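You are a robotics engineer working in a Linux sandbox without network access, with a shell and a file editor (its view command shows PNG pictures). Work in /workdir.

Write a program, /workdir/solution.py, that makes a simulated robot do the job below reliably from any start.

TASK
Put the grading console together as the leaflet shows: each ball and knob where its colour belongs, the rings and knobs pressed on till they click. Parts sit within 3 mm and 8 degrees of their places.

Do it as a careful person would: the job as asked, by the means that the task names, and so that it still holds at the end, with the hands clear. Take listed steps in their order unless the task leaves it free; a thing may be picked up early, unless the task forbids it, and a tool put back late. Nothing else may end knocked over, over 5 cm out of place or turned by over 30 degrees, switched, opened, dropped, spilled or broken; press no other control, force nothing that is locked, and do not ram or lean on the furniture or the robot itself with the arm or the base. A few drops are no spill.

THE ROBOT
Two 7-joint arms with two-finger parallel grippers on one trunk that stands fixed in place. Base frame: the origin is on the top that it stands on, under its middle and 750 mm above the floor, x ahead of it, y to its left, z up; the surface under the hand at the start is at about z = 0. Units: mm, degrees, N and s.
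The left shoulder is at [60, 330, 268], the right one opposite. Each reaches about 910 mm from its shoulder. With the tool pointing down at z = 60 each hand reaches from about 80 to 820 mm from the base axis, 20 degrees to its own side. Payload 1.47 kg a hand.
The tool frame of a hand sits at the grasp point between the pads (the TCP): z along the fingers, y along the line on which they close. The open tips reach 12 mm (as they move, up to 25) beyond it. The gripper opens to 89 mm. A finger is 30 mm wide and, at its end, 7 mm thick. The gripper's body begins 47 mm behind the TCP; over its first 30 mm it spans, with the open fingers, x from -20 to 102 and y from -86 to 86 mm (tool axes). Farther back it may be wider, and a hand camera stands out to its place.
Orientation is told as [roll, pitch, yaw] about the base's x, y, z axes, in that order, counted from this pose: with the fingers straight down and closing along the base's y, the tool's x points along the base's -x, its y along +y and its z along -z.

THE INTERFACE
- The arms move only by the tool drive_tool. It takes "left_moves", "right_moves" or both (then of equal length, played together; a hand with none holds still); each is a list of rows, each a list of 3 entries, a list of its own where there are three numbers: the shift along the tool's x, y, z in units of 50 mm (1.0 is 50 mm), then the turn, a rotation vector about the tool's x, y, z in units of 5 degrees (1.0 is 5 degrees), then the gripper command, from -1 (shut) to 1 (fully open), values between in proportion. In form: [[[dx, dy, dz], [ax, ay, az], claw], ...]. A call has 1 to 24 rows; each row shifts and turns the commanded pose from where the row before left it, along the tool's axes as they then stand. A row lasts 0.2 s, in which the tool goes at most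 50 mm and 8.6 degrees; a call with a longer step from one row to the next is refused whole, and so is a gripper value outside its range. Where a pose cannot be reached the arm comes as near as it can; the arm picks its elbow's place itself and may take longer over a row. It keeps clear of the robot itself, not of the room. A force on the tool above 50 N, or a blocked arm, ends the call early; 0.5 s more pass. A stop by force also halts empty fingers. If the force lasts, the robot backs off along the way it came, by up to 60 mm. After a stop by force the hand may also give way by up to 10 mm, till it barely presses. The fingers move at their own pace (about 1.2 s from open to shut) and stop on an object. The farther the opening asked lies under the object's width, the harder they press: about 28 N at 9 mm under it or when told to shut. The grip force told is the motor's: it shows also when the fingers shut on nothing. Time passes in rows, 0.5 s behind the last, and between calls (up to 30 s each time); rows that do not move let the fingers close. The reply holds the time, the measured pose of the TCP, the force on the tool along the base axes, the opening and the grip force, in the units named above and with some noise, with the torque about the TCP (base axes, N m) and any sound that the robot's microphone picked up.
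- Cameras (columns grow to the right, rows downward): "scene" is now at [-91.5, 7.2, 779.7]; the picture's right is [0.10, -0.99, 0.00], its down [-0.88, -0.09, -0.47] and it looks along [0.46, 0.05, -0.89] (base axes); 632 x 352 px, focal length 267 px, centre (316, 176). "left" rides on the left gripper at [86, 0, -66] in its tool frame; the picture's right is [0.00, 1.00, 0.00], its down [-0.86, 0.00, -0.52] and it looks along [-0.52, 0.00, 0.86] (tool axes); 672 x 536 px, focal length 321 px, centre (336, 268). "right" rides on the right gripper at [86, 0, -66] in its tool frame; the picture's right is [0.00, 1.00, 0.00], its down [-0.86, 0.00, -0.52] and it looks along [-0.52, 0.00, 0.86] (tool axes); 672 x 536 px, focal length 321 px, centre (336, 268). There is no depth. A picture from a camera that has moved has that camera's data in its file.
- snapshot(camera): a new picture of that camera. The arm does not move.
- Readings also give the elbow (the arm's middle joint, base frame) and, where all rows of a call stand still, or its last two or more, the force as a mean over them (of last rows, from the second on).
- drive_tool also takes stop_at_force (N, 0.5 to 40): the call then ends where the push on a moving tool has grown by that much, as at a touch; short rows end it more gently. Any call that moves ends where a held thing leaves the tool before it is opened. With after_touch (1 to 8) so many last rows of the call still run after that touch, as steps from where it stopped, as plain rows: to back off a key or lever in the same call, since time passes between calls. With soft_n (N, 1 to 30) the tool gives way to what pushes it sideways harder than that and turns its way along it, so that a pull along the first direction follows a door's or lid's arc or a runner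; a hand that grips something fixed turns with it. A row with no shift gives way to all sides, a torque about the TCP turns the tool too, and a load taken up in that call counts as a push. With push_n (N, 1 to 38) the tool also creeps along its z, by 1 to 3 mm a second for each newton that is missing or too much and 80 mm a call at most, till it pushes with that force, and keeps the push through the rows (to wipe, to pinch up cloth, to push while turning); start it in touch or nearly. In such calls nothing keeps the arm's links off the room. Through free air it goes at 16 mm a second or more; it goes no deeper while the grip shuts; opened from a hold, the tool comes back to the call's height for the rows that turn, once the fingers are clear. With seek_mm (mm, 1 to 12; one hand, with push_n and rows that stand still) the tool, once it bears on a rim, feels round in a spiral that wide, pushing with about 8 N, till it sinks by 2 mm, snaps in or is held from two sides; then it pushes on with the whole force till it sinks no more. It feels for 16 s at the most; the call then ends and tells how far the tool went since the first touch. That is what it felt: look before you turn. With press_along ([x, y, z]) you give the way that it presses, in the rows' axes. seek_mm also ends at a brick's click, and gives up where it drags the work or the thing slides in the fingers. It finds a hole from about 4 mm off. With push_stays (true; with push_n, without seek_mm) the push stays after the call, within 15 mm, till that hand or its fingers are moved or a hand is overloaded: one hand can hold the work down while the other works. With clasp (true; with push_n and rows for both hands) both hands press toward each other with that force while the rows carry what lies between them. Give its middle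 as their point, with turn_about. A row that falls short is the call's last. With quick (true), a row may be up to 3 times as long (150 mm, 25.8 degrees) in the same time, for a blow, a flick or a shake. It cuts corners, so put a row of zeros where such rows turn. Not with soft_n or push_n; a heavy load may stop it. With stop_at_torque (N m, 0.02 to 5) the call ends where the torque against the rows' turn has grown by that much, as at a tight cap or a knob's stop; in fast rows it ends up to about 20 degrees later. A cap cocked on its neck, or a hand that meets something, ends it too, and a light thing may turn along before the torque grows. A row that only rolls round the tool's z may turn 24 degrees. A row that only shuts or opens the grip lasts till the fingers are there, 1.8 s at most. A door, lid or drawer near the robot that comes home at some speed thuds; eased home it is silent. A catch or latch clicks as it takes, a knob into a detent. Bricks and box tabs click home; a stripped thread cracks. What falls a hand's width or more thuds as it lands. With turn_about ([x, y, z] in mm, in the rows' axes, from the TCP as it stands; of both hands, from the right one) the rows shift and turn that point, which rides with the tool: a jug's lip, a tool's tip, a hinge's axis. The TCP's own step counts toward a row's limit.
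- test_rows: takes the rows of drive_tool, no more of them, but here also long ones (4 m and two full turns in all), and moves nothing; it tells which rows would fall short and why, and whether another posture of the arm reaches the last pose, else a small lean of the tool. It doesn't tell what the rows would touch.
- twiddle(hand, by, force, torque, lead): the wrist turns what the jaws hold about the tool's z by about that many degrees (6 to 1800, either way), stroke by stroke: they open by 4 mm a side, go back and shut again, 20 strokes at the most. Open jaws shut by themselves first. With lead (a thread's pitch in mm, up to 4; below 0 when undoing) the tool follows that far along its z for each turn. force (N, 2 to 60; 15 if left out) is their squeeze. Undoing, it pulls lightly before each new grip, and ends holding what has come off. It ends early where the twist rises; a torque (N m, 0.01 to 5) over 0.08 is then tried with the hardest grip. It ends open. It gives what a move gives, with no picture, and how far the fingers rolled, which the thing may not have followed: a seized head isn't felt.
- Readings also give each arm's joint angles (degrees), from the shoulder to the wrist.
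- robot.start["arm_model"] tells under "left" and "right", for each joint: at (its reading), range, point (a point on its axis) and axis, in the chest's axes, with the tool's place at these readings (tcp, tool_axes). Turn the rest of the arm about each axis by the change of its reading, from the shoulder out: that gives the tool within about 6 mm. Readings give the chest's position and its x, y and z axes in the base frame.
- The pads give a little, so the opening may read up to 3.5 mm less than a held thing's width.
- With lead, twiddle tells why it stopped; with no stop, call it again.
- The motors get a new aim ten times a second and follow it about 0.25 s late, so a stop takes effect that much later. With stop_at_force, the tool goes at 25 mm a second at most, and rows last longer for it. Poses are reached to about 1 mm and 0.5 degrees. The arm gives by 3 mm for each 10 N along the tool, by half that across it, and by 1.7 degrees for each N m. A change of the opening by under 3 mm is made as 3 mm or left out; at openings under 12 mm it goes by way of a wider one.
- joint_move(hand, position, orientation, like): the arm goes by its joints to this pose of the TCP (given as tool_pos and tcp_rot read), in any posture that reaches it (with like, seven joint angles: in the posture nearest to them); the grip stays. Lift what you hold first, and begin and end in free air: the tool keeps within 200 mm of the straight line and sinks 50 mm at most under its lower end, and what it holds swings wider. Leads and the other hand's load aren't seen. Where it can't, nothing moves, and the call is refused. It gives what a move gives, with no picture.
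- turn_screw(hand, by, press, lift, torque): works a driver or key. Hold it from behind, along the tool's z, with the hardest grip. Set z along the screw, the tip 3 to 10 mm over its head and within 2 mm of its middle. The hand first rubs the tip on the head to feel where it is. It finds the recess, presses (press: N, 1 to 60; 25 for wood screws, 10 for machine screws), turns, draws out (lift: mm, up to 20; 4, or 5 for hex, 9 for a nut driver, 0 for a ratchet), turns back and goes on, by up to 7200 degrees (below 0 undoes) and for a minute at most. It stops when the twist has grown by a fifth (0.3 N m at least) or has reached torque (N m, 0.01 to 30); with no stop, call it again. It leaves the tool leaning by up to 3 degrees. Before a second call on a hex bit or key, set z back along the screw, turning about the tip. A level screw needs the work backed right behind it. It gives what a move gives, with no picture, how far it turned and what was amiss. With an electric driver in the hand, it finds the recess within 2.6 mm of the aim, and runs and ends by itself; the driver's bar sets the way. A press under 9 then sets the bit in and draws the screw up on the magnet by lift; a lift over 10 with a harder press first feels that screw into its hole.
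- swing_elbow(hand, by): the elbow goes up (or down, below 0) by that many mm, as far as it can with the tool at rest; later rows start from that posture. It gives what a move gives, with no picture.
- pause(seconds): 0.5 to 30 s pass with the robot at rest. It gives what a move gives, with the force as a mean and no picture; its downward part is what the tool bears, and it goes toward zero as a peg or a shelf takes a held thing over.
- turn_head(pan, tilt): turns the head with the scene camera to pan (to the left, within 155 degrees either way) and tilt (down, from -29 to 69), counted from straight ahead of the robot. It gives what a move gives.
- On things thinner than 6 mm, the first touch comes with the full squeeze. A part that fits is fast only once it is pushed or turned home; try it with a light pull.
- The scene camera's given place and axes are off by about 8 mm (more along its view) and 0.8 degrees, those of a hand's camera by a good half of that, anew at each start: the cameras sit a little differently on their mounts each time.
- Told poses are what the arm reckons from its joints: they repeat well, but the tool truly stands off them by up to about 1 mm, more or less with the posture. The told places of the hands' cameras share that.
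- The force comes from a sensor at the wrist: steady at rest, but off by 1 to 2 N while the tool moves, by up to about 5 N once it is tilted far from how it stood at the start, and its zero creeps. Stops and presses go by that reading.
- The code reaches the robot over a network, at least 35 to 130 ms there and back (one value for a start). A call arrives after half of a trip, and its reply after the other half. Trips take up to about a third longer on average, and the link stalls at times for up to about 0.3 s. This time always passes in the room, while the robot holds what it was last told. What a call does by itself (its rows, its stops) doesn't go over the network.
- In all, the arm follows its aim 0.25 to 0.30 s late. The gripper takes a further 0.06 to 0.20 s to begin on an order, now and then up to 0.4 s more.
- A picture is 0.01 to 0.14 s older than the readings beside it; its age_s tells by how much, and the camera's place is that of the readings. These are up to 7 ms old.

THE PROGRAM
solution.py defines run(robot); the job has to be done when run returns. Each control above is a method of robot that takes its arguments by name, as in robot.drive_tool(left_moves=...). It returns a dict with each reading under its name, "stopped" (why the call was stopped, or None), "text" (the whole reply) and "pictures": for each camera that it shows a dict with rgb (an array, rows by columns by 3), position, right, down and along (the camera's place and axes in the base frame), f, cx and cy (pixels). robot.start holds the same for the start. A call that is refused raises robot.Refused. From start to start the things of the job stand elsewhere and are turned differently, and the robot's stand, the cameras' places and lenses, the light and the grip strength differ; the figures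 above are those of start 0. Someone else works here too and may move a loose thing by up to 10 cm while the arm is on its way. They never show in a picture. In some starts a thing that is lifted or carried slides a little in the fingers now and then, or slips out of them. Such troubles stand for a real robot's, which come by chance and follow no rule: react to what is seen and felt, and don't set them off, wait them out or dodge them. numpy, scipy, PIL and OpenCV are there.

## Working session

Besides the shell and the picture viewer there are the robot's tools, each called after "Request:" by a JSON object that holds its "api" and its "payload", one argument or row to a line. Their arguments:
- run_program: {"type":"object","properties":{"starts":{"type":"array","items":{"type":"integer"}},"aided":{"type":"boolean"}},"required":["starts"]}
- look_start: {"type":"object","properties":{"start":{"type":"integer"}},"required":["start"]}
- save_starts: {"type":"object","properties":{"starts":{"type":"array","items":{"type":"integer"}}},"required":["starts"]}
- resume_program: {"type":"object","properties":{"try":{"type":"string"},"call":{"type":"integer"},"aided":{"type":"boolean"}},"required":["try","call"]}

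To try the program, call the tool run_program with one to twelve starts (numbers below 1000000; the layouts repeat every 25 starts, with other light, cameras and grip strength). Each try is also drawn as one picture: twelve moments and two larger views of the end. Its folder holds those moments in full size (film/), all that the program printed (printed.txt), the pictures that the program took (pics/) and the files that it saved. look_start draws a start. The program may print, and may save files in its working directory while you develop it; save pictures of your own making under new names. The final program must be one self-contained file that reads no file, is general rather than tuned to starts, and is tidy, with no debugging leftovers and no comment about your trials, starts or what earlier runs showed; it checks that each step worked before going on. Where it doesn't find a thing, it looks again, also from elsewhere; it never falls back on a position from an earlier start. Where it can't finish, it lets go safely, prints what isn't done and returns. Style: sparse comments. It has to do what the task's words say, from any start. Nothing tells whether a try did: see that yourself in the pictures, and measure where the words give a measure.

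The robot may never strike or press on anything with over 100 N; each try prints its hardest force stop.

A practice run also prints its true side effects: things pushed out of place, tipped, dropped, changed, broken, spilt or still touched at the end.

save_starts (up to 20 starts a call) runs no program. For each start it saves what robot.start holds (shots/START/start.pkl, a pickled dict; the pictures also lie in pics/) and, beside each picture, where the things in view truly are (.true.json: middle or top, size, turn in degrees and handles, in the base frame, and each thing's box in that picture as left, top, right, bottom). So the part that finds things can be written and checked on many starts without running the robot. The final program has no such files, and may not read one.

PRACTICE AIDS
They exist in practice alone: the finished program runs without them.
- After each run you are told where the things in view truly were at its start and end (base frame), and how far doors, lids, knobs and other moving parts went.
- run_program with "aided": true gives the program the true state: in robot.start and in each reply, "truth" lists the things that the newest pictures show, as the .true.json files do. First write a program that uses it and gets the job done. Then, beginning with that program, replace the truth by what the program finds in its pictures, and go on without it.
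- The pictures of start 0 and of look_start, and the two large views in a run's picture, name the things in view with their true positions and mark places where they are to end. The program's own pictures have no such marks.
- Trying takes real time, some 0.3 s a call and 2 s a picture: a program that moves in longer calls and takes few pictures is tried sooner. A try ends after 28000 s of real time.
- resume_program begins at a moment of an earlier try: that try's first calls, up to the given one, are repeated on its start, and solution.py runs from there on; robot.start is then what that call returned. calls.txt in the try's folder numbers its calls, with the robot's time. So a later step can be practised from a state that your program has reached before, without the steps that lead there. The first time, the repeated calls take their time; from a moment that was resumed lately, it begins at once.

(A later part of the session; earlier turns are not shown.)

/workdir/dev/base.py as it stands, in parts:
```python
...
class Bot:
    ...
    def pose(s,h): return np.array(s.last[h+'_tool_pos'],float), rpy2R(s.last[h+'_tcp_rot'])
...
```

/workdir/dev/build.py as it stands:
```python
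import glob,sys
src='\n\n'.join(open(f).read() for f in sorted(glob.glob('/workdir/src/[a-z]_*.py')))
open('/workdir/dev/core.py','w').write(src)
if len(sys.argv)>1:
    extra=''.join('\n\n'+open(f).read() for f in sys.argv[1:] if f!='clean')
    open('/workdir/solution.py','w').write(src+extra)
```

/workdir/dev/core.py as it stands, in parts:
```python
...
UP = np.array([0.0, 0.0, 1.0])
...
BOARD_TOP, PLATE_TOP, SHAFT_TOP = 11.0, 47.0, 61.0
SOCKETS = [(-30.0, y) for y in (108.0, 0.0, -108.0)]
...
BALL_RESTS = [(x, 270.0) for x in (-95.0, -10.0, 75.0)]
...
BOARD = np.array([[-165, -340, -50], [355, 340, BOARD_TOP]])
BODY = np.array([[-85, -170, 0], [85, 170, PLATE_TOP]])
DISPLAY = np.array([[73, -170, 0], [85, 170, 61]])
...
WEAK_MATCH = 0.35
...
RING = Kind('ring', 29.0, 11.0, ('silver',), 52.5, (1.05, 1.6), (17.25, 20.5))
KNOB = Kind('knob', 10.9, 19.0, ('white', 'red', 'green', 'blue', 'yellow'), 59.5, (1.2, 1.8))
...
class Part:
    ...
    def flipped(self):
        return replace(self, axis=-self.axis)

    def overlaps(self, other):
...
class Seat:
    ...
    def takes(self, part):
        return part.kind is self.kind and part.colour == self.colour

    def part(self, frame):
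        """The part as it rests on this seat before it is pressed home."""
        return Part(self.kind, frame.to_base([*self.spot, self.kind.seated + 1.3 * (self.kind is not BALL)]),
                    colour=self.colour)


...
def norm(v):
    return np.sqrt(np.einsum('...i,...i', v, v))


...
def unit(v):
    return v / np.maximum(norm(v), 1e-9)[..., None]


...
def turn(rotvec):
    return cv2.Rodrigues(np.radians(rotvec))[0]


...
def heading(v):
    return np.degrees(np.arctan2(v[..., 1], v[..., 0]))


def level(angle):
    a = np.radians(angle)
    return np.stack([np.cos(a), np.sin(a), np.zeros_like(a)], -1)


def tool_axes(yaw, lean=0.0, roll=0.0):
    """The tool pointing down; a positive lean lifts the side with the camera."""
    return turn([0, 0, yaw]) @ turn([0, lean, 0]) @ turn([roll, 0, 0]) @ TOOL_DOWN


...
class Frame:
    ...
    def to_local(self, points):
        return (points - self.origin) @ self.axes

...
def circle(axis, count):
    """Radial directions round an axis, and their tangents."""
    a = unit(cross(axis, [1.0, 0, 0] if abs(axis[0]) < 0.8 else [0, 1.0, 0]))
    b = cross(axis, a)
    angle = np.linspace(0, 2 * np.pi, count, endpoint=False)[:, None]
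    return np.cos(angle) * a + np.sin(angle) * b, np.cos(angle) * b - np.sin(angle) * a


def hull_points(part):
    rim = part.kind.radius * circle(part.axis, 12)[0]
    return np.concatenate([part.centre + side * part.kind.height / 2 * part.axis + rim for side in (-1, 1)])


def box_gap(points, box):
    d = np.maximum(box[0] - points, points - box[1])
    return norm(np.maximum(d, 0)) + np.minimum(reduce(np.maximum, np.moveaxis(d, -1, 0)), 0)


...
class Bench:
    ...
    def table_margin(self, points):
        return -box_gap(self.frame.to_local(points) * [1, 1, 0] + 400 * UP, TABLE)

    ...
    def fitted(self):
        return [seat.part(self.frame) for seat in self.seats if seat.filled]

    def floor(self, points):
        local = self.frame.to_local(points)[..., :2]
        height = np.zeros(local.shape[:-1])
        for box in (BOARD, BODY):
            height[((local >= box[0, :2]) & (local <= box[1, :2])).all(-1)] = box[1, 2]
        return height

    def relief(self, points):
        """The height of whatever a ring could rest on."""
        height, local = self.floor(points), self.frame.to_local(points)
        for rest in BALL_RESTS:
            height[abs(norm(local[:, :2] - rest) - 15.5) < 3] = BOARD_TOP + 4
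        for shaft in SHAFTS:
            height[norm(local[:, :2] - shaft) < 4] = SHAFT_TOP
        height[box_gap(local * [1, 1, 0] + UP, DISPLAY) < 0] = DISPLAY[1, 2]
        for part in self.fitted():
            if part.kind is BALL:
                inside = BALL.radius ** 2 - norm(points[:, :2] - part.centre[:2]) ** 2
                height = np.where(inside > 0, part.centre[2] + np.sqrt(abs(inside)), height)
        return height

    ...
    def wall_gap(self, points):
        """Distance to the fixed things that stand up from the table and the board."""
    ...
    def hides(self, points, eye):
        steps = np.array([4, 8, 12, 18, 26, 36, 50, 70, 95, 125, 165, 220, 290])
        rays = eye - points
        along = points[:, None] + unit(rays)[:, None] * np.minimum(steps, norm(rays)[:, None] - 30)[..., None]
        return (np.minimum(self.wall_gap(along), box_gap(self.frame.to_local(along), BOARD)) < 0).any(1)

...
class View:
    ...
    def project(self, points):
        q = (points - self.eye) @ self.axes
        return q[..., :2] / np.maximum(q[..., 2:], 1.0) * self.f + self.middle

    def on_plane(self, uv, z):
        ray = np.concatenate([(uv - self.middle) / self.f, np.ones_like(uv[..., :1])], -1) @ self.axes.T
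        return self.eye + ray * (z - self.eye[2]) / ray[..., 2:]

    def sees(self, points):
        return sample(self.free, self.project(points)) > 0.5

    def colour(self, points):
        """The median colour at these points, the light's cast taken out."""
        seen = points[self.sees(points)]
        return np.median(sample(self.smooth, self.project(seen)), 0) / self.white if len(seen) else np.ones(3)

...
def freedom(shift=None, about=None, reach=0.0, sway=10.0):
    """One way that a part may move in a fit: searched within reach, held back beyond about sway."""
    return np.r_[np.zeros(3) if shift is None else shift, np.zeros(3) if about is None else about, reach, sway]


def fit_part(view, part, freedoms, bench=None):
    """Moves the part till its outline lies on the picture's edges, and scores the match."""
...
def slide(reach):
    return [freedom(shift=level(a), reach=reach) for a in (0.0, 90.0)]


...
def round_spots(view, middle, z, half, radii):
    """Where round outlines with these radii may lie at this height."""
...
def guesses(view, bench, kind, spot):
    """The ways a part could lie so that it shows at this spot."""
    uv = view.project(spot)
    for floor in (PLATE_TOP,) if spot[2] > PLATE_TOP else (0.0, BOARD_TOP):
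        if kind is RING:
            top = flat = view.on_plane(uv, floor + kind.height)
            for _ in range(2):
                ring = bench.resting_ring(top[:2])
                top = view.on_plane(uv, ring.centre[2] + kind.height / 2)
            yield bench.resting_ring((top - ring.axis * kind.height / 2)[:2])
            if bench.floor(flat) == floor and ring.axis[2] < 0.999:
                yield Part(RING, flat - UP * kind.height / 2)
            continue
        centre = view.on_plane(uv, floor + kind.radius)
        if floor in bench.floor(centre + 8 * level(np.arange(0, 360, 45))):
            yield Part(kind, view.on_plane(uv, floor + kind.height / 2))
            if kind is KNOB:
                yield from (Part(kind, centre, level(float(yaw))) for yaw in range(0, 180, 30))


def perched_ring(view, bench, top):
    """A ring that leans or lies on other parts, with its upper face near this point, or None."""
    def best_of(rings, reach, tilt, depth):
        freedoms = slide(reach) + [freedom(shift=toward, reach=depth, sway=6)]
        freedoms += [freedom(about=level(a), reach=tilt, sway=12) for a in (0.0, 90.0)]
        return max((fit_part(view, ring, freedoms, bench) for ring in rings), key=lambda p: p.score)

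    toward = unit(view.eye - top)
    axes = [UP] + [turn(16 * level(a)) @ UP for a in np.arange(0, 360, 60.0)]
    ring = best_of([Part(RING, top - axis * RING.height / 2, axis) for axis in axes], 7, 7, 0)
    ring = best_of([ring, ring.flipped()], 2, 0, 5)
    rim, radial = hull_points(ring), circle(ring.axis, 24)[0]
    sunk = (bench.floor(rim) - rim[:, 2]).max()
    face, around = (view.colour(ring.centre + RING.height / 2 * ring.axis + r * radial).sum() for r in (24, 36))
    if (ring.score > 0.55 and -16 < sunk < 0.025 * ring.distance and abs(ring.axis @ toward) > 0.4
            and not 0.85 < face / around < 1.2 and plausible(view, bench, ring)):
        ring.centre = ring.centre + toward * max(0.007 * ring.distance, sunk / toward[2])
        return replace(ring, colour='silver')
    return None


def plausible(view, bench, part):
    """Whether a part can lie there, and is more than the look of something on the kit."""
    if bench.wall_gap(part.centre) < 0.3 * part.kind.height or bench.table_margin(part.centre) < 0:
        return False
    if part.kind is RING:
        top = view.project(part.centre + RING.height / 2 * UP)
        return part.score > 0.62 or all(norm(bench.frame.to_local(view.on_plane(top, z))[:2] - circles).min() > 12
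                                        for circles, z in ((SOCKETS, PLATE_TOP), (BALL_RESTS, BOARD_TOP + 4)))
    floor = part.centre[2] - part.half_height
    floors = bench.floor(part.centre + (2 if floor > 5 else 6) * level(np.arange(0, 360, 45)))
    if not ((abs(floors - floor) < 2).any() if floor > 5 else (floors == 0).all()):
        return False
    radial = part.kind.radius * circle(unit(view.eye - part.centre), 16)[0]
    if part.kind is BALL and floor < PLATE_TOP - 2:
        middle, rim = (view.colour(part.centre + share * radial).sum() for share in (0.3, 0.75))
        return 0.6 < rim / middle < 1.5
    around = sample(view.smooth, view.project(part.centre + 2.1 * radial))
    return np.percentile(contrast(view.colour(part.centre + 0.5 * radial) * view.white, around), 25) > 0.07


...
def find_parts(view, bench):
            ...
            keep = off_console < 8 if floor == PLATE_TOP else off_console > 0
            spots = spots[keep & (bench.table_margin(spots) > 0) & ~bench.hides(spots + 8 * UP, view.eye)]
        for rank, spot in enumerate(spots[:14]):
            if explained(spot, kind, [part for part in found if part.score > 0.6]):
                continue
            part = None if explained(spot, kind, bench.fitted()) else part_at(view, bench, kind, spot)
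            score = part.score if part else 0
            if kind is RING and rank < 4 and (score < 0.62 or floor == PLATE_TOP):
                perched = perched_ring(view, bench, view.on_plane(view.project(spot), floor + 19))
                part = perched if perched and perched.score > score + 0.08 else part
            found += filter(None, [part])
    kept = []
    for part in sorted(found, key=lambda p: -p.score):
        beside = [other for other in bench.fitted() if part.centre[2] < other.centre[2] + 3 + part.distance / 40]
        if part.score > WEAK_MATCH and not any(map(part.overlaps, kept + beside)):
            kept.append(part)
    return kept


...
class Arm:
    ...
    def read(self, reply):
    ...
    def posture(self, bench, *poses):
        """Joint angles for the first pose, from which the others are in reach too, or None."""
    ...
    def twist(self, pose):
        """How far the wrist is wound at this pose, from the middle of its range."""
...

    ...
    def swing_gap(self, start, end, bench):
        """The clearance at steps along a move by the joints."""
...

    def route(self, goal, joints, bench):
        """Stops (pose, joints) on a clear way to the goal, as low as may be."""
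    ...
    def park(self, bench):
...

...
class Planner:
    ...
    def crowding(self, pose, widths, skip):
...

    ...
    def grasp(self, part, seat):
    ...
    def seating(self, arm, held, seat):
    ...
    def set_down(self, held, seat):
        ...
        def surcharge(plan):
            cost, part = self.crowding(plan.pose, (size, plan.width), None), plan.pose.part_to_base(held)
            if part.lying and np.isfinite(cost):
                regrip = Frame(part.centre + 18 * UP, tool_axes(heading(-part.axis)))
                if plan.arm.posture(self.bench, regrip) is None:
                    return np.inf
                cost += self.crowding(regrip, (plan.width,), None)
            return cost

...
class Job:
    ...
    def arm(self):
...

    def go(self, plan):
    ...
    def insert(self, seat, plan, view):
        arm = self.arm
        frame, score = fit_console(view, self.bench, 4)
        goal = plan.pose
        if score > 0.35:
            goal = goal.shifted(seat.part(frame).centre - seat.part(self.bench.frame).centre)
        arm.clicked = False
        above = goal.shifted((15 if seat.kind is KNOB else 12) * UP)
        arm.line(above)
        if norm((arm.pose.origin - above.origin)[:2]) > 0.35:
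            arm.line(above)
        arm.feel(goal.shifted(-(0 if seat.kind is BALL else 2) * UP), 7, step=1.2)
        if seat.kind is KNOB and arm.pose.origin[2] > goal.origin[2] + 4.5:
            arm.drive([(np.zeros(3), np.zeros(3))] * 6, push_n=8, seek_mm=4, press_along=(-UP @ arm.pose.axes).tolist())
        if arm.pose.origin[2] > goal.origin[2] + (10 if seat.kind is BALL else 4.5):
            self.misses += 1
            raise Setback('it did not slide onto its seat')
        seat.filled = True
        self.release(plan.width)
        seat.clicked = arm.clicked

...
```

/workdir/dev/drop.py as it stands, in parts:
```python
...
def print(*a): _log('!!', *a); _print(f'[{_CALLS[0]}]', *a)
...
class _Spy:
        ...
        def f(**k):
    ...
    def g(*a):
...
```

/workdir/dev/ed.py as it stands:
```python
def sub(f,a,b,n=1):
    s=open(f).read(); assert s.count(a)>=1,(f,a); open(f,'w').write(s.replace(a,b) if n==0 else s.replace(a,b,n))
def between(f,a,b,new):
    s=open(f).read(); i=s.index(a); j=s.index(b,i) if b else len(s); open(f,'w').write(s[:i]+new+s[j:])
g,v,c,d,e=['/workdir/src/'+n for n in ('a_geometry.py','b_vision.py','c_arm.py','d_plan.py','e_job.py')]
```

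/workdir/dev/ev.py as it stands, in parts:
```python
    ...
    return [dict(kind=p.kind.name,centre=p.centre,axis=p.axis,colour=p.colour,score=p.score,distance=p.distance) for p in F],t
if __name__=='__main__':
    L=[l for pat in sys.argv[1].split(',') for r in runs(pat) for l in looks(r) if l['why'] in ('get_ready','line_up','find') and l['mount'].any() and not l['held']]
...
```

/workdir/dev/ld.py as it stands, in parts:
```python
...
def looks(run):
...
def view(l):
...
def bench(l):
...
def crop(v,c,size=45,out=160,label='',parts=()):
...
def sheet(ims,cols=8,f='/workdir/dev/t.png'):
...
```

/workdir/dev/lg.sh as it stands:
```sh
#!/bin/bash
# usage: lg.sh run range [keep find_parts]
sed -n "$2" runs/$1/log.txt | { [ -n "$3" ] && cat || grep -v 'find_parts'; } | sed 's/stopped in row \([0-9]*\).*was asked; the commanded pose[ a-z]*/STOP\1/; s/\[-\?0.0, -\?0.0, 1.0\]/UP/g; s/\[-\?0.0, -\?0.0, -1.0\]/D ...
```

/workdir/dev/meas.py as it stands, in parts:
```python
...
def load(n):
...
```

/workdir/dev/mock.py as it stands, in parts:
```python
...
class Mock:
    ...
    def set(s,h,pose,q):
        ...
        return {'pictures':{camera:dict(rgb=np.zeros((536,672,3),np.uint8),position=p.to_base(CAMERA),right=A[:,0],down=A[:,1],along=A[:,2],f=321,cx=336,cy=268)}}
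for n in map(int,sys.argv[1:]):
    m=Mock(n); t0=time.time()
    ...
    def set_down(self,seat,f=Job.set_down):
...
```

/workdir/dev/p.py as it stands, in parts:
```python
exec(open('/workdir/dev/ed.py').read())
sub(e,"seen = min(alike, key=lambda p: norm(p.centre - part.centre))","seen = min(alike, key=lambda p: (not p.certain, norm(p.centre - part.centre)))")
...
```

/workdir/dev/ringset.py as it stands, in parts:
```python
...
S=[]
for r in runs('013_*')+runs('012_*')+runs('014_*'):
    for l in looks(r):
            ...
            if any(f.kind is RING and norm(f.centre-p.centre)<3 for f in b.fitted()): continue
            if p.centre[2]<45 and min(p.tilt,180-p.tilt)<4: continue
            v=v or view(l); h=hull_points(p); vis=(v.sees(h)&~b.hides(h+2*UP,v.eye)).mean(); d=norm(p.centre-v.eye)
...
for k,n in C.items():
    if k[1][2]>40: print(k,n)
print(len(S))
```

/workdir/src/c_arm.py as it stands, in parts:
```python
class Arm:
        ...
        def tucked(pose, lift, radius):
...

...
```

View /workdir/dev/t.png

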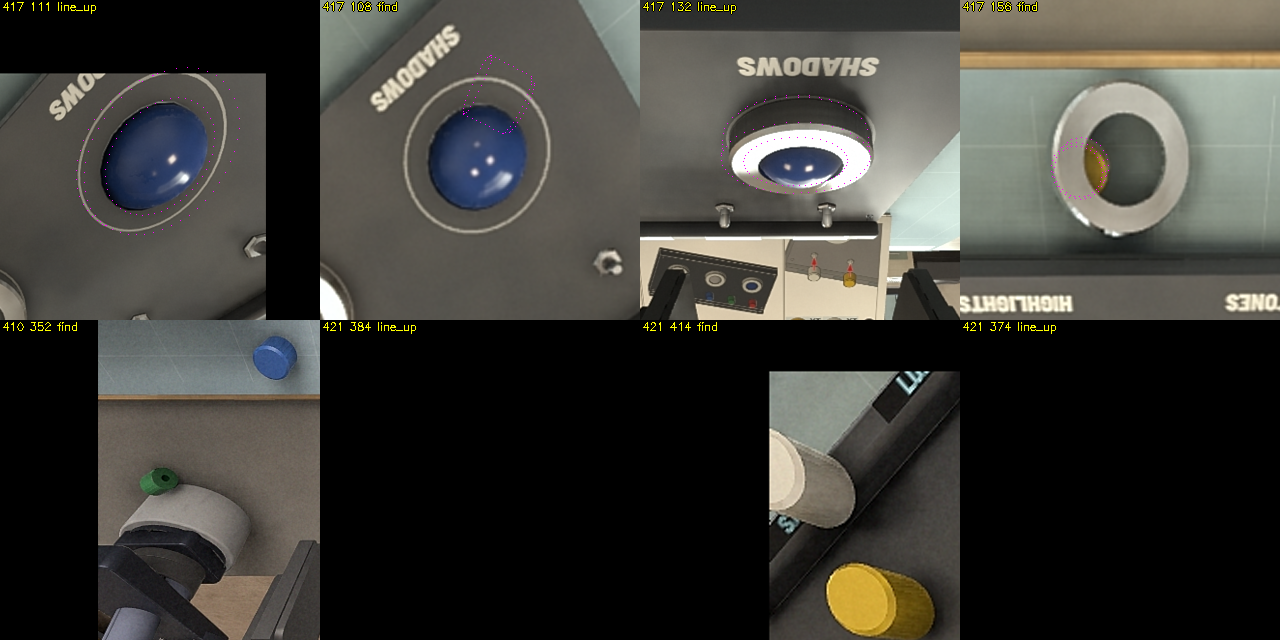

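```bash
cd /workdir; a=$(grep -n '==== silver ring at y = 0' runs/014_start423/log.txt | head -1 | cut -d: -f1); bash dev/lg.sh 014_start423 "$a,+62p" 1 200; grep -B8 -A3 'refused' runs/014_start421/log.txt | cut -c1-200
```

```text
==== silver ring at y = 0 on the console
  PLAN line_up right cost 10.3 [56,-141.4,26.9] [79,-45,0,171,12,64,-138] 74.0 silver ring [-8,0,20] [0.26,0,-0.97] s0.73
 100 t209.0 joint r  [55.5,-141.5,118.7] [0.2,14.9,30.2] F [0.1,-0.3,0] w 44.0 [79,-45,-0,171,12,64,-138]  
 101 t210.4 drive r  [55.6,-141.5,118.7] [0.1,14.9,30.2] F [0,-0.3,-0.2] w 74.0   
 102 LOOK line_up
    find_parts yellow knob [155.8,-111,9.5] UP s0.77 | white knob [195.8,-44.2,20.5] UP s0.71 | silver ring [57.5,-141.1,5.5] UP s0.70 2.4s
 103 t215.8 drive r  [55.8,-142.8,72.3] [-0.2,15.2,29.7] F [-0.2,0,0.4] w 74.0   
 104 t218.8 drive r f6 [55.6,-141.8,26] [0.2,15,30.3] F [0,-0.2,-0.1] w 74.0   
 105 t220.2 drive r  [55.6,-141.2,26.7] [0.2,14.9,30.3] F [0.8,0.2,1.6] w 46.1   
 106 t221.5 drive r  [55.2,-141.4,26.6] [0.2,14.9,30.3] F [-0.1,-0.4,0] w 74.0   
!! silver ring at y = 0 on the console: the fingers did not close on it
 107 t223.1 drive r  [54.9,-141.3,112.8] [0.3,14.8,30.3] F [0.5,-0.3,0] w 74.0   
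  PLAN line_up right cost 10.0 [55.3,-142.4,26.9] [51,-50,30,170,34,73,-156] 74.0 silver ring [-8,0,20] [0.26,0,-0.97] s0.70
 108 t229.7 joint r  [55.1,-142.5,119.2] [0.2,14.8,30.2] F [0.1,0.1,0] w 74.0 [52,-50,28,170,32,72,-155]  
 109 LOOK line_up
    find_parts yellow knob [155.9,-111.2,9.5] UP s0.78 | white knob [196,-44.5,20.5] UP s0.72 | silver ring [-37.3,-115.7,5.5] UP s0.65 2.6s
  PLAN line_up right cost 3.1 [-37.3,-115.7,23.7] [114,-41,0,171,0,50,-126] 74.0 silver ring [0,0,18.2] DN s0.65
 110 t234.8 joint r  [-37.5,-115.8,115.9] [-0.1,-0.1,59.8] F [0.2,-0.3,0.3] w 74.0 [114,-41,0,171,0,50,-125]  
 111 LOOK line_up
    find_parts silver ring [-37.3,-115.9,5.5] UP s0.74 1.0s
 112 t237.1 drive r  [-36.6,-115.9,68.6] [-0.1,0.1,60.3] F [0.4,-0.4,0.1] w 74.0   
 113 t240.1 drive r f6 [-38.6,-115.1,23.9] [0,0,59.7] F [0,0,-0.4] w 74.0   
 114 t241.5 drive r  [-38.6,-115.4,23.8] [-0.1,0,59.7] F [0.2,-0.4,-0.2] w 58.5   
 115 t243.0 drive r  [-38.2,-115.8,116.1] [0,0,59.8] F [0.1,-0.1,-0.4] w 58.5   
!! silver ring at y = 0 on the console: there is no clear way for the arm
  PLAN deliver right cost 3.0 [328.4,-20.2,72.1] [49,-1,0,139,0,43,-131] 69.0 silver ring [-0.2,-0,18.3] DN s0.74
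!! silver ring at y = 0 on the console: there is no clear way for the arm
  PLAN deliver right cost 9.9 [328.5,-20.1,72.1] [49,-1,0,139,0,43,-101] 69.0 silver ring [-0.2,-0,18.3] DN s0.74
!! silver ring at y = 0 on the console: there is no clear way for the arm
  PLAN deliver right cost 16.0 [328.5,-20.3,72.1] [49,-1,0,139,0,43,-161] 69.0 silver ring [-0.2,-0,18.3] DN s0.74
!! silver ring at y = 0 on the console: there is no clear way for the arm
  PLAN deliver right cost 22.9 [328.5,-20.1,72.1] [49,-1,0,139,0,43,-71] 69.0 silver ring [-0.2,-0,18.3] DN s0.74
!! silver ring at y = 0 on the console: there is no clear way for the arm
  PLAN deliver right cost 29.9 [328.6,-20,72.1] [49,-1,0,139,0,43,-41] 69.0 silver ring [-0.2,-0,18.3] DN s0.74
!! silver ring at y = 0 on the console: there is no clear way for the arm
  PLAN deliver right cost 36.9 [328.5,-20.4,72.1] [49,-1,0,139,0,43,169] 69.0 silver ring [-0.2,-0,18.3] DN s0.74
!! silver ring at y = 0 on the console: there is no clear way for the arm
  PLAN deliver right cost 42.9 [328.7,-20.1,72.1] [49,-1,0,139,0,43,-11] 69.0 silver ring [-0.2,-0,18.3] DN s0.74
!! silver ring at y = 0 on the console: there is no clear way for the arm
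  PLAN deliver right cost 49.4 [328.6,-20.4,72.1] [49,-1,0,139,0,43,139] 69.0 silver ring [-0.2,-0,18.3] DN s0.74
!! silver ring at y = 0 on the console: there is no clear way for the arm
  PLAN deliver right cost 55.9 [328.7,-20.4,72.1] [49,-1,0,139,0,43,109] 69.0 silver ring [-0.2,-0,18.3] DN s0.74
!! silver ring at y = 0 on the console: there is no clear way for the arm
  PLAN set_down right cost 9.0 [372,-300.3,34.8] [5,-20,0,157,0,43,-130] 72.0 silver ring [-0.2,-0,18.3] DN s0.74
 116 t256.5 drive r f4 [-38.5,-115.6,56.5] [0,0,59.8] F [0.3,-0.3,-0.3] w 58.5   
 117 t260.1 drive r f4 [-38.4,-115.3,23.9] [0,0,59.7] F [0.9,-1.4,2.2] w 58.5  STOP15
 118 t261.2 drive r  [-38.5,-115.3,23.8] [0,0,59.7] F [0.4,-0.1,-0.2] w 70.4   
 119 t262.8 drive r  [-38.1,-116.1,111.1] [0.1,-0.1,59.8] F [0.1,-0.3,-0.6] w 70.4   
==== silver ring at y = -108 on the console
  PLAN look_at left cost 6.1 [237.1,290,220.7] [-2,-49,0,156,11,88,-144] 0.0 
  PLAN look_at left cost 6.1 [237.1,290,220.7] [-2,-49,0,156,11,88,-144] 0.0 
  PLAN look_at left cost 6.1 [237.1,290,220.7] [-2,-49,0,156,11,88,-144] 0.0 
  PLAN look_at left cost 6.0 [420.7,302.6,220.7] [-5,-12,0,131,15,73,-131] 0.0 
  PLAN look_at left cost 6.0 [420.7,302.6,220.7] [-5,-12,0,131,15,73,-131] 0.0 
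  PLAN look_at left cost 6.0 [420.7,302.6,220.7] [-5,-12,0,131,15,73,-131] 0.0 
  PLAN look_at right cost 3.1 [230,-19.4,220.7] [52,-13,0,131,15,74,-133] 0.0 
  PLAN look_at right cost 3.5 [199.3,-72.5,220.7] [50,-42,0,156,19,61,-79] 0.0 
  PLAN look_at right cost 4.1 [137.9,-72.5,220.7] [77,-60,0,167,-6,56,20] 0.0 
  PLAN look_at right cost 3.0 [506.3,-41.8,220.7] [27,22,0,89,13,82,-136] 0.0 
  PLAN look_at right cost 3.5 [459.3,-81.3,220.7] [25,-3,0,123,21,56,-87] 0.0 
  PLAN look_at right cost 4.0 [401.6,-60.3,220.7] [38,-18,0,142,1,37,-3] 0.0 
  PLAN look_at right cost 3.0 [217.9,-342.6,220.7] [-22,-56,0,159,11,91,-143] 0.0 
 120 t277.1 joint r  [217.6,-342.7,220.9] [0.4,18,-60.1] F [0.1,-0.4,-0.7] w 70.4 [-19,-56,-2,159,10,91,-141]  
    find_parts green knob [180.5, 476.3, 9.5] [0.0, 0.0, 1.0] s0.64 0.8s
    bore_contrast 0.000 0.0s
 252 t495.7 drive l  [177.7, 476.3, 77.8] [0.3, -15.1, 180.0] F [1.1, -0.4, -0.7] w 38.1   
 253 t498.8 drive l {'stop_at_force': 6} [178.1, 476.4, 31.5] [0.3, -15.0, 179.9] F [0.8, -0.3, -0.5] w 38.1   
 254 t500.2 drive l  [178.2, 476.5, 31.6] [0.3, -15.0, 179.9] F [0.9, -0.3, -0.4] w 21.8   
 255 t501.9 drive l  [177.6, 476.0, 123.8] [0.1, -14.8, 180.0] F [1.2, -0.6, -1.2] w 21.8   
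 256 t504.6 joint l  [251.6, 389.9, 139.9] [0.6, -2.0, -90.0] F [0.3, 0.0, -0.7] w 21.1 [-42.0, -60.0, 25.0, 172.0, 26.0, 68.0, 50.0]  
 257 t506.4 joint l  [281.5, 359.9, 135.9] [4.7, -6.8, -45.4] F [-0.2, 0.3, -0.3] w 21.1 [-44.0, -69.0, 38.0, 174.0, 44.0, 68.0, 92.0]  
!! green knob at y = 64 on the console: joint_move was refused: it found no way there; nothing moved
  PLAN deliver left cost 6.6 [405.2, 243.6, 82.9] [15.0, -21.0, 0.0, 162.0, -9.0, 25.0, -157.0] 32.8 green knob [8.0, 0.0, 20.7] [-0.26, 0.0, -0.97] s0.64
 258 t512.3 joint l  [405.1, 243.3, 123.3] [0.0, -15.0, 0.3] F [-0.6, 0.7, -0.2] w 21.1 [16.0, -21.0, -2.0, 162.0, -10.0, 25.0, -156.0]  
 259 LOOK check_grip
```

```bash
cd /workdir; cat > dev/t3.py <<'EOF'
exec(open('/workdir/dev/ld.py').read())
ims=[]
for r in ['014_start410','014_start423']:
  for l in looks(r):
    v=view(l); c=np.array([20,0,50.])
    if v.sees(np.array([[60,0,10.],[0,0,100]])).all() and norm(v.eye-c)<420: ims.append((heading(v.eye),l))
ims.sort(key=lambda x:x[0]); out=[]
for h,l in ims[::max(1,len(ims)//8)][:8]:
    v=view(l); im=crop(v,[10,0,55],260,320,f"{l['run'][-3:]} {l['call']} {v.eye.round()}")
    uv=v.project(np.array([10,0,55.])); s=260*v.f/((np.array([10,0,55.])-v.eye)@v.axes[:,2]); k=320/s
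    for z,col in((0,(255,0,0)),(60,(0,255,0)),(116,(0,128,255))):
        P=v.project(np.array([[-70,-26,z],[62,-26,z],[62,26,z],[-70,26,z]],float)); cv2.polylines(im,[np.int32((P-uv)*k+160)],True,col,1)
    out.append(im)
sheet(out,4)
EOF
python3 dev/t3.py
```

```text
(no output)
```

View /workdir/dev/t.png

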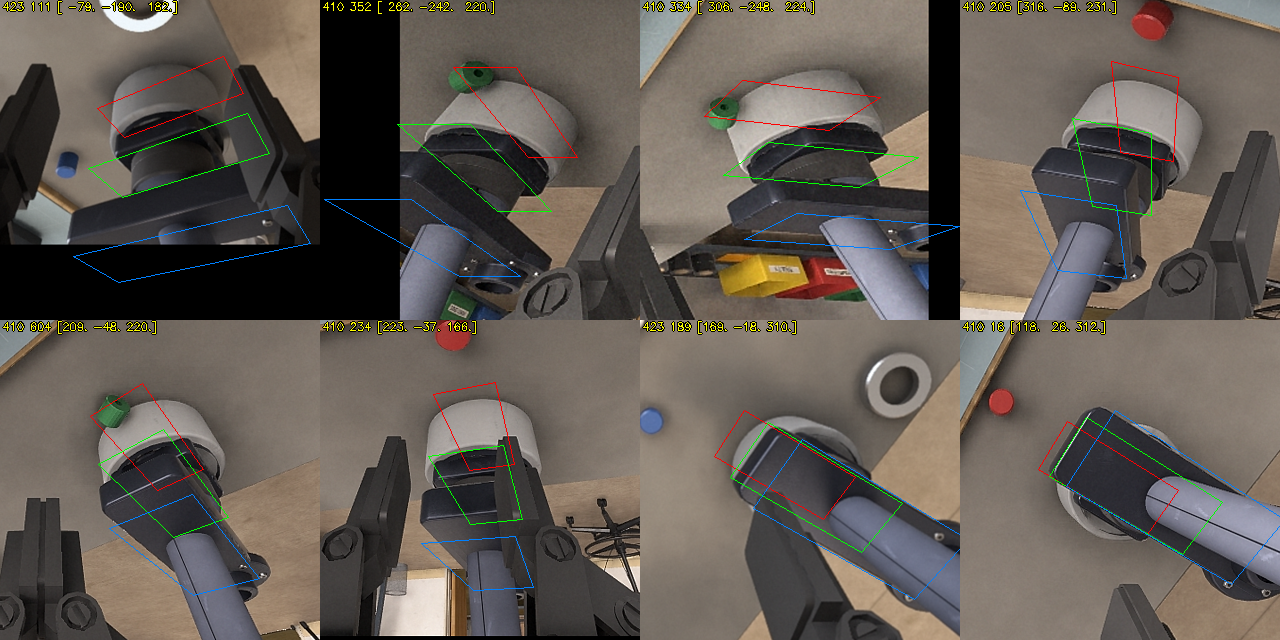

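```bash
cd /workdir; cat > dev/p1.py <<'EOF'
exec(open('/workdir/dev/ed.py').read())
sub(g,"        for box in (BOARD, BODY):\n","        for box in (BOARD, BODY, DISPLAY):\n")
sub(g,"        height[box_gap(local * [1, 1, 0] + UP, DISPLAY) < 0] = DISPLAY[1, 2]\n","")
sub(g,'''    def floor(self, points):''','''    def occupied(self, part):
        """Whether a fitted part is where this one seems to be."""
        return any(part.overlaps(other) and part.centre[2] < other.centre[2] + 3 + part.distance / 40
                   for other in self.fitted())

    def floor(self, points):''')
sub(v,"    for floor in (PLATE_TOP,) if spot[2] > PLATE_TOP else (0.0, BOARD_TOP):","    on_console = (PLATE_TOP, DISPLAY[1, 2]) if kind is KNOB else (PLATE_TOP,)\n    for floor in on_console if spot[2] > PLATE_TOP else (0.0, BOARD_TOP):")
between(v,'    rim, radial = hull_points(ring), circle','    return None\n\n\ndef plausible','''    rim = hull_points(ring)
    sunk = (bench.floor(rim) - rim[:, 2]).max()
    if ring.score > 0.55 and -16 < sunk < 0.025 * ring.distance and abs(ring.axis @ toward) > 0.4:
        ring.centre, ring.colour = ring.centre + toward * max(0.007 * ring.distance, sunk / toward[2]), 'silver'
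        return ring if plausible(view, bench, ring) else None
''')
between(v,'    if bench.wall_gap(part.centre) < 0.3','    floor = part.centre[2] - part.half_height','''    if (bench.wall_gap(part.centre) < 0.3 * part.kind.height or bench.table_margin(part.centre) < 0
            or bench.occupied(part)):
        return False
    if part.kind is RING:
        top, radial = part.centre + RING.height / 2 * UP, circle(part.axis, 24)[0]
        if all(norm(bench.frame.to_local(view.on_plane(view.project(top), z))[:2] - circles).min() > 12
               for circles, z in ((SOCKETS, PLATE_TOP), (BALL_RESTS, BOARD_TOP + 4))):
            return True
        face, around = (view.colour(top + radius * radial).sum() for radius in (24.5, 36))
        return part.score > 0.6 and not 0.8 < face / around < 1.25
''')
sub(v,'''        beside = [other for other in bench.fitted() if part.centre[2] < other.centre[2] + 3 + part.distance / 40]
        if part.score > WEAK_MATCH and not any(map(part.overlaps, kept + beside)):
''','''        if part.score > WEAK_MATCH and not any(map(part.overlaps, kept)):
''')
sub(e,'''        seat.filled = True
''','''        seat.filled = True
        self.bench.parts = [part for part in self.bench.parts if not self.bench.occupied(part)]
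''')
sub(d,'''                cost += self.crowding(regrip, (plan.width,), None)
''','''                cost += self.crowding(regrip, (plan.width,), None) + 0.15 * max(0, abs(plan.arm.twist(regrip)) - 70)
''')
EOF
python3 dev/p1.py; python3 dev/build.py
cat > dev/routes.py <<'EOF'
exec(open('/workdir/dev/mock.py').read().split('for n in map(int')[0])
from multiprocessing import Pool
def one(seed):
    rng=np.random.default_rng(seed); n=int(rng.integers(25)); m=Mock(n); J=Job(m); b=J.bench; b.frame=m.frame; globals()['JOB']=J
    while True:
        p=m.parts[rng.integers(len(m.parts))]
        c=p.centre+rng.uniform(60,130)*level(rng.uniform(0,360)); c[2]=0
        if norm(c[:2])>200 and rng.random()<.8: continue
        c[2]=b.floor(c)+p.half_height; q=replace(p,centre=c)
        if b.wall_gap(c)>p.kind.radius+3 and b.table_margin(c)>20 and c[2]<45: break
    b.parts=[q]; seat=[s for s in b.seats if s.takes(q)][-1]; m.parts=[q]
    for a in J.arms: a.park(b)
    plan=J.planner.grasp(q,seat)
    tag=f'{seed} L{n} {q.kind.name} {c.round()} lying={q.lying}'
    if plan is None: return 'nograsp',tag
    try: J.go(plan)
    except Setback: return 'noway-there',tag
    a=J.arm; a.held=plan.held; a.width=plan.held.across; a.read=lambda r,f=a.read:(f(r),setattr(a,'width',plan.held.across))
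    a.asked_width=plan.held.across-12
    p2=J.planner.seating(a,plan.held,seat) or J.planner.set_down(plan.held,seat)
    if p2 is None: return 'nowhere',tag
    t=time.process_time()
    try: a.route(p2.hover,p2.joints,b)
    except Setback: return 'noway-back',tag
    return 'ok',time.process_time()-t
if __name__=='__main__':
    import collections
    with Pool(2) as P: R=P.map(one,list(map(int,sys.argv[2:])) or range(int(sys.argv[1])),1)
    print(collections.Counter(r[0] for r in R),'max t',max(r[1] for r in R if r[0]=='ok'))
    for r in R:
        if r[0]!='ok': print(*r)
EOF
time python3 dev/routes.py 200
```

```text
Counter({'ok': 196, 'noway-there': 3, 'nograsp': 1}) max t 0.11680980399999896
noway-there 5 L16 knob [-22. -72.  10.] lying=False
noway-there 18 L22 knob [-17.  96.  10.] lying=False
noway-there 99 L23 ring [ -41. -147.    6.] lying=False
nograsp 131 L11 ring [ 299. -361.    6.] lying=False
real	1m35.098s
user	3m6.552s
sys	0m1.030s
```

```bash
cd /workdir; cat > dev/p1.py <<'EOF'
exec(open('/workdir/dev/ed.py').read())
between(c,'        def tucked(pose, lift, radius):','                stops = [(pose','''        def tucked(pose, forward, radius, lift):
            """The pose swung part of the way to the front, drawn to this distance from the shoulder and lifted."""
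            out = pose.origin - self.shoulder
            spot = self.shoulder + np.clip(norm(out[:2]), *radius) * level((1 - forward) * heading(out))
            return Frame(spot + (out[2] + lift) * UP, turn(-forward * heading(out) * UP) @ pose.axes)

        for way in product((0, 0.5), ((0, 900), (300, 420), (250, 280), (215, 230)), (0, 25, 60, 120, 200)):
            vias = [tucked(pose, *way) for pose in (self.pose, goal)]
            for chosen in ([],) if way == (0, (0, 900), 0) else ([vias[1]], [vias[0]], vias):
''')
EOF
python3 dev/p1.py; python3 dev/build.py; sed -n '/def route/,/def travel/p' src/c_arm.py; sed -i 's/if norm(c\[:2\])>200 and rng.random()<.8: continue/if norm(c[:2])>170 and rng.random()<.97 or c[0]>60 and rng.random()<.8: continue/' dev/routes.py; time python3 dev/routes.py 200
```

```text
    def route(self, goal, joints, bench):
        """Stops (pose, joints) on a clear way to the goal, as low as may be."""
        def tucked(pose, forward, radius, lift):
            """The pose swung part of the way to the front, drawn to this distance from the shoulder and lifted."""
            out = pose.origin - self.shoulder
            spot = self.shoulder + np.clip(norm(out[:2]), *radius) * level((1 - forward) * heading(out))
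            return Frame(spot + (out[2] + lift) * UP, turn(-forward * heading(out) * UP) @ pose.axes)

        for way in product((0, 0.5), ((0, 900), (300, 420), (250, 280), (215, 230)), (0, 25, 60, 120, 200)):
            vias = [tucked(pose, *way) for pose in (self.pose, goal)]
            for chosen in ([],) if way == (0, (0, 900), 0) else ([vias[1]], [vias[0]], vias):
                stops = [(pose, self.posture(bench, pose)) for pose in chosen] + [(goal, joints)]
                if any(q is None for _, q in stops):
                    continue
                path = [self.joints] + [q for _, q in stops]
                gaps = np.concatenate([self.swing_gap(a, b, bench) for a, b in zip(path, path[1:])])
                if gaps.min() >= min(10, gaps[0] - 1, gaps[-1] - 1):
                    return stops
        raise Refusal('there is no clear way for the arm')

    def travel(self, goal, joints, bench):
Counter({'ok': 193, 'noway-there': 4, 'nograsp': 3}) max t 0.9028361710000041
noway-there 5 L16 knob [-22. -72.  10.] lying=False
noway-there 7 L23 ring [ -38. -138.    6.] lying=False
nograsp 9 L10 ring [ 410. -313.    6.] lying=False
noway-there 18 L22 knob [-17.  96.  10.] lying=False
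nograsp 63 L11 knob [ 54. -50.  11.] lying=True
nograsp 122 L21 knob [58. 43. 10.] lying=False
noway-there 197 L23 ring [ -41. -141.    6.] lying=False
real	2m35.341s
user	5m5.274s
sys	0m0.670s
```

```bash
cd /workdir; cat > dev/t3.py <<'EOF'
src=open('/workdir/dev/routes.py').read().split("if __name__")[0].replace("    try: J.go(plan)\n    except Setback: return 'noway-there',tag","""    for i in range(10):
        try: J.go(plan); print('  ok',i,plan.arm.name,plan.joints.round(),plan.hover.origin.round(),round(plan.cost)); break
        except Setback:
            a=plan.arm; g=a.swing_gap(a.joints,plan.joints,b); print('  no',a.name,plan.joints.round(),plan.hover.origin.round(),round(plan.hover.yaw),round(plan.cost),g[-12:].round())
            plan=J.planner.grasp(q,seat)
            if plan is None: return 'none',tag
""")
exec(src)
for s in (7,18,5,197): print(one(s))
EOF
python3 dev/t3.py
```

```text
  no right [ 109.  -34.    0.  165.   10.   62. -151.] [ -39. -141.  119.] 75 13 [61. 48. 33. 18.  6.  5. 13.  1.  1. 17. 24. 35.]
  ok 1 right [ 142.  -49.  -30.  171.  -27.   56. -148.] [ -41. -127.  116.] 17
('ok', 0.42311256099999994)
  no left [ 108.  -39.    0.  169.    0.   50. -132.] [-17.  96. 121.] -60 4 [81. 66. 47. 32. 23.  3. -7. -5.  4.  3. 16. 20.]
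  ok 1 left [ 108.  -39.    0.  169.    0.   50. -162.] [-17.  96. 121.] 10
('ok', 0.484047726)
  no right [ 116.  -41.    0.  172.  -19.   42. -111.] [-25. -77. 124.] 60 15 [ 46.  18.   3. -12.   5.   7.   1. -18. -13.  -1.   5.  10.]
  ok 1 right [ 161.  -72.  -55.  172.  -67.   71. -112.] [-22. -78. 124.] 29
('ok', 0.44410004299999883)
  no right [ 110.  -34.    0.  165.   10.   62. -150.] [ -41. -143.  119.] 75 13 [59. 46. 30. 16.  5.  7. 13.  0.  4. 19. 27. 38.]
  ok 1 right [ 106.  -40.    0.  169.   15.   59. -128.] [ -42. -143.  119.] 17
('ok', 0.5211148659999978)
```

```bash
cd /workdir; cat > dev/t3.py <<'EOF'
exec(open('/workdir/dev/mock.py').read().split('for n in map(int')[0])
m=Mock(23); J=Job(m); b=J.bench; b.frame=m.frame; JOB=J; a=J.arms[1]; J.planner.active=a; seat=b.seats[4]
for x,y,yaw in [(-38,-116,60),(-38,-116,90),(-38,-116,30),(-60,-116,60),(-20,-100,45),(-50,-140,120),(-70,-90,60),(-38,-116,-30),(0,-100,0),(0,-120,180)]:
    pose=Frame(np.array([x,y,116.]),tool_axes(yaw)); q=a.posture(b,pose)
    if q is None: print('no posture'); continue
    m.set('right',pose,q); a.read(m.st); a.width=58; a.held=Part(RING,np.array([0,0,18.]),-UP)
    p=J.planner.seating(a,a.held,seat); t=time.time()
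    try: r=a.route(p.hover,p.joints,b); print(x,y,yaw,'gap',a.swing_gap(q,q,b)[0].round(),[s[1].round().tolist() for s in r],round(time.time()-t,1))
    except Setback: print(x,y,yaw,'none',a.swing_gap(q,q,b)[0].round())
EOF
python3 dev/t3.py
```

```text
-38 -116 60 gap 32.0 [[49.0, -43.0, 0.0, 172.0, -0.0, 51.0, -131.0], [49.0, -1.0, 0.0, 139.0, -0.0, 43.0, -131.0]] 0.6
-38 -116 90 gap 32.0 [[49.0, -43.0, 0.0, 172.0, -0.0, 51.0, -131.0], [49.0, -1.0, 0.0, 139.0, -0.0, 43.0, -131.0]] 0.6
-38 -116 30 gap 32.0 [[115.0, -43.0, 0.0, 172.0, -0.0, 51.0, -95.0], [49.0, -43.0, 0.0, 172.0, -0.0, 51.0, -131.0], [49.0, -1.0, 0.0, 139.0, -0.0, 43.0, -131.0]] 0.6
-60 -116 60 gap 37.0 [[119.0, -43.0, 0.0, 172.0, -0.0, 51.0, -121.0], [49.0, -43.0, 0.0, 172.0, -0.0, 51.0, -131.0], [49.0, -1.0, 0.0, 139.0, -0.0, 43.0, -131.0]] 0.6
-20 -100 45 gap 26.0 [[109.0, -43.0, 0.0, 172.0, -0.0, 51.0, -116.0], [49.0, -43.0, 0.0, 172.0, -0.0, 51.0, -131.0], [49.0, -1.0, 0.0, 139.0, -0.0, 43.0, -131.0]] 0.5
-50 -140 120 gap 25.0 [[49.0, -43.0, 0.0, 172.0, -0.0, 51.0, -131.0], [49.0, -1.0, 0.0, 139.0, -0.0, 43.0, -131.0]] 0.6
-70 -90 60 gap 35.0 [[118.0, -43.0, 0.0, 172.0, -0.0, 51.0, -122.0], [49.0, -43.0, 0.0, 172.0, -0.0, 51.0, -131.0], [49.0, -1.0, 0.0, 139.0, -0.0, 43.0, -131.0]] 0.6
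-38 -116 -30 gap 27.0 [[49.0, -43.0, 0.0, 172.0, -0.0, 51.0, -131.0], [49.0, -1.0, 0.0, 139.0, -0.0, 43.0, -131.0]] 0.6
0 -100 0 gap 6.0 [[105.0, -43.0, 0.0, 172.0, -0.0, 51.0, -75.0], [49.0, -43.0, 0.0, 172.0, -0.0, 51.0, -131.0], [49.0, -1.0, 0.0, 139.0, -0.0, 43.0, -131.0]] 0.5
0 -120 180 gap 22.0 [[49.0, -28.0, 0.0, 163.0, -0.0, 45.0, -131.0], [49.0, -1.0, 0.0, 139.0, -0.0, 43.0, -131.0]] 0.3
```

```bash
cd /workdir; sed -i "s/for r in runs('013_\*')+runs('012_\*')+runs('014_\*')/for r in sum((runs(p) for p in sys.argv[1:]),[])/; s/if k\[1\]\[2\]>40: print(k,n)/pass/" dev/ringset.py; python3 dev/ringset.py '014_*' '013_start41*' '013_start42*'; sed -i 's/if p.centre\[2\]<45 and min(p.tilt,180-p.tilt)<4: continue/if p.centre[2]<20: continue/' dev/ringset.py;  python3 dev/ringset.py '014_*' '013_start41*' '013_start42*'; time python3 dev/ringev.py miss,weak,off,tilt nohold
```

```text
503
425
[(('con', 'miss'), 3), (('con', 'off'), 7), (('con', 'ok'), 52), (('con-tilt', 'miss'), 4), (('con-tilt', 'ok'), 17), (('con-tilt', 'weak'), 1), (('low-tilt', 'miss'), 10), (('low-tilt', 'off'), 1)] time 3.36 5.65
real	2m45.659s
user	5m17.303s
sys	0m7.684s
```

View /workdir/dev/t.png

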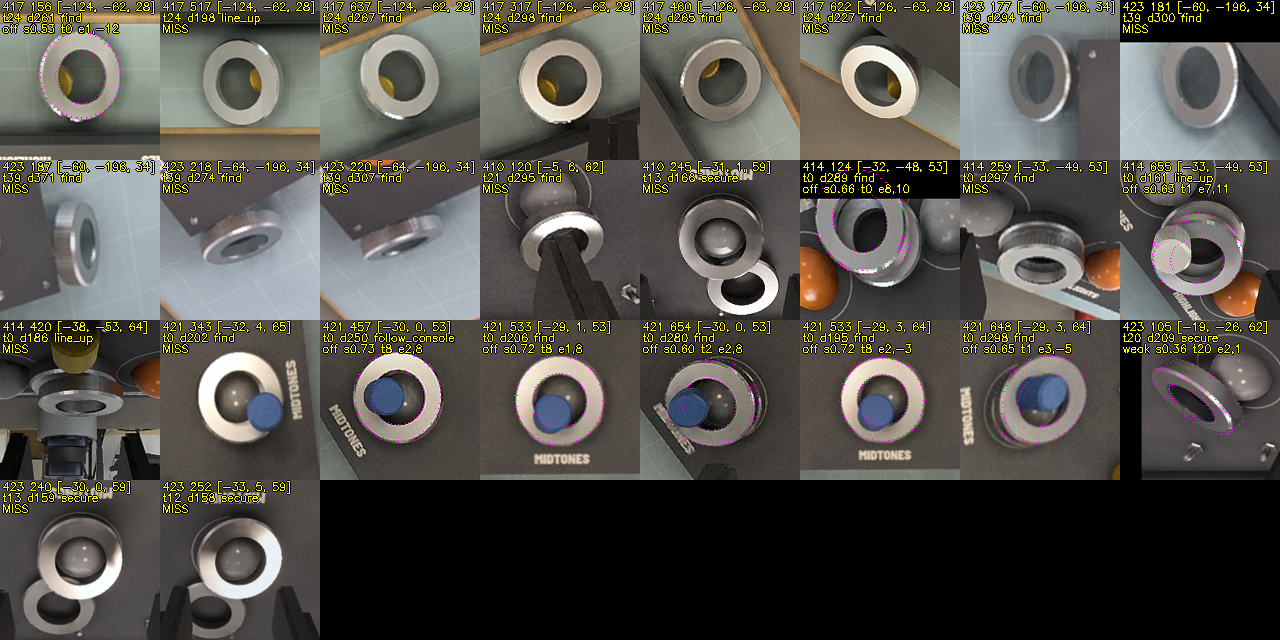

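```bash
cd /workdir; cat > dev/p1.py <<'EOF'
exec(open('/workdir/dev/ed.py').read())
between(v,'def perched_ring','    ring = best_of([ring, ring.flipped()]','''def perched_ring(view, bench, spot):
    """A ring that shows at this spot and leans or lies on something, or None."""
    def best_of(rings, reach, tilt, depth):
        freedoms = slide(reach) + [freedom(shift=toward, reach=depth, sway=6)]
        freedoms += [freedom(about=level(a), reach=tilt, sway=12) for a in (0.0, 90.0)]
        return max((fit_part(view, ring, freedoms, bench) for ring in rings), key=lambda p: p.score)

    toward, floor, rings = unit(view.eye - spot), PLATE_TOP if spot[2] > PLATE_TOP else BOARD_TOP, []
    for tilt, height, count in ((0, 21, 1), (18, 19, 6), (38, 26, 8)):
        top = view.on_plane(view.project(spot), floor + height)
        axes = [turn(tilt * level(yaw)) @ UP for yaw in np.arange(count) * 360 / count]
        rings += [Part(RING, top - axis * RING.height / 2, axis) for axis in axes]
    ring = best_of(rings, 8, 7, 0)
''')
sub(v,"perched_ring(view, bench, view.on_plane(view.project(spot), floor + 19))","perched_ring(view, bench, spot)")
EOF
python3 dev/p1.py; python3 dev/build.py; cat > dev/t1.py <<'EOF'
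exec(open('/workdir/dev/ld.py').read())
S=pickle.load(open('/workdir/dev/rings.pkl','rb'))
S=[s for s in S if not s[0]['held'] and s[1][2]<45]
ims=[]
for l,c,t,loc,d,vis in [s for s in S if '417' in s[0]['run']][::7]+[s for s in S if '417' not in s[0]['run']]:
    v=view(l); b=bench(l)
    ahead, half = v.on_plane(v.middle - [0, 60], 0.0), min(330, int(1.1 * v.eye[2]))
    spots=round_spots(v,ahead,17,half,(17.5,20.,28.5))
    off=box_gap(b.frame.to_local(spots)*[1,1,0]+UP,BODY); spots=spots[(off>0)&(b.table_margin(spots) > 0) & ~b.hides(spots + 8 * UP, v.eye)]
    e=norm(spots-v.on_plane(v.project(c+5*UP),17)); i=int(np.argmin(e>14)); F=[]
    if e[i]>14: txt=f'nospot {e.min():.0f}'
    else:
        f=perched_ring(v,b,spots[i]); txt=f'#{i} {e[i]:.0f} none'
        if f: F=[f]; tilt=np.degrees(np.arccos(f.axis[2])); e=f.centre-c; txt=f"#{i} s{f.score:.2f} t{tilt:.0f} e{norm(e[:2]):.0f},{e[2]:.0f}"
    ims.append(crop(v,c,110,160,f"{l['run'][-3:]} {l['call']} {loc.round().astype(int).tolist()}\nt{t} d{d:.0f} {l['why']}\n{txt}",F[:1]))
sheet(ims[:40],8)
EOF
python3 dev/t1.py
```

```text
(no output)
```

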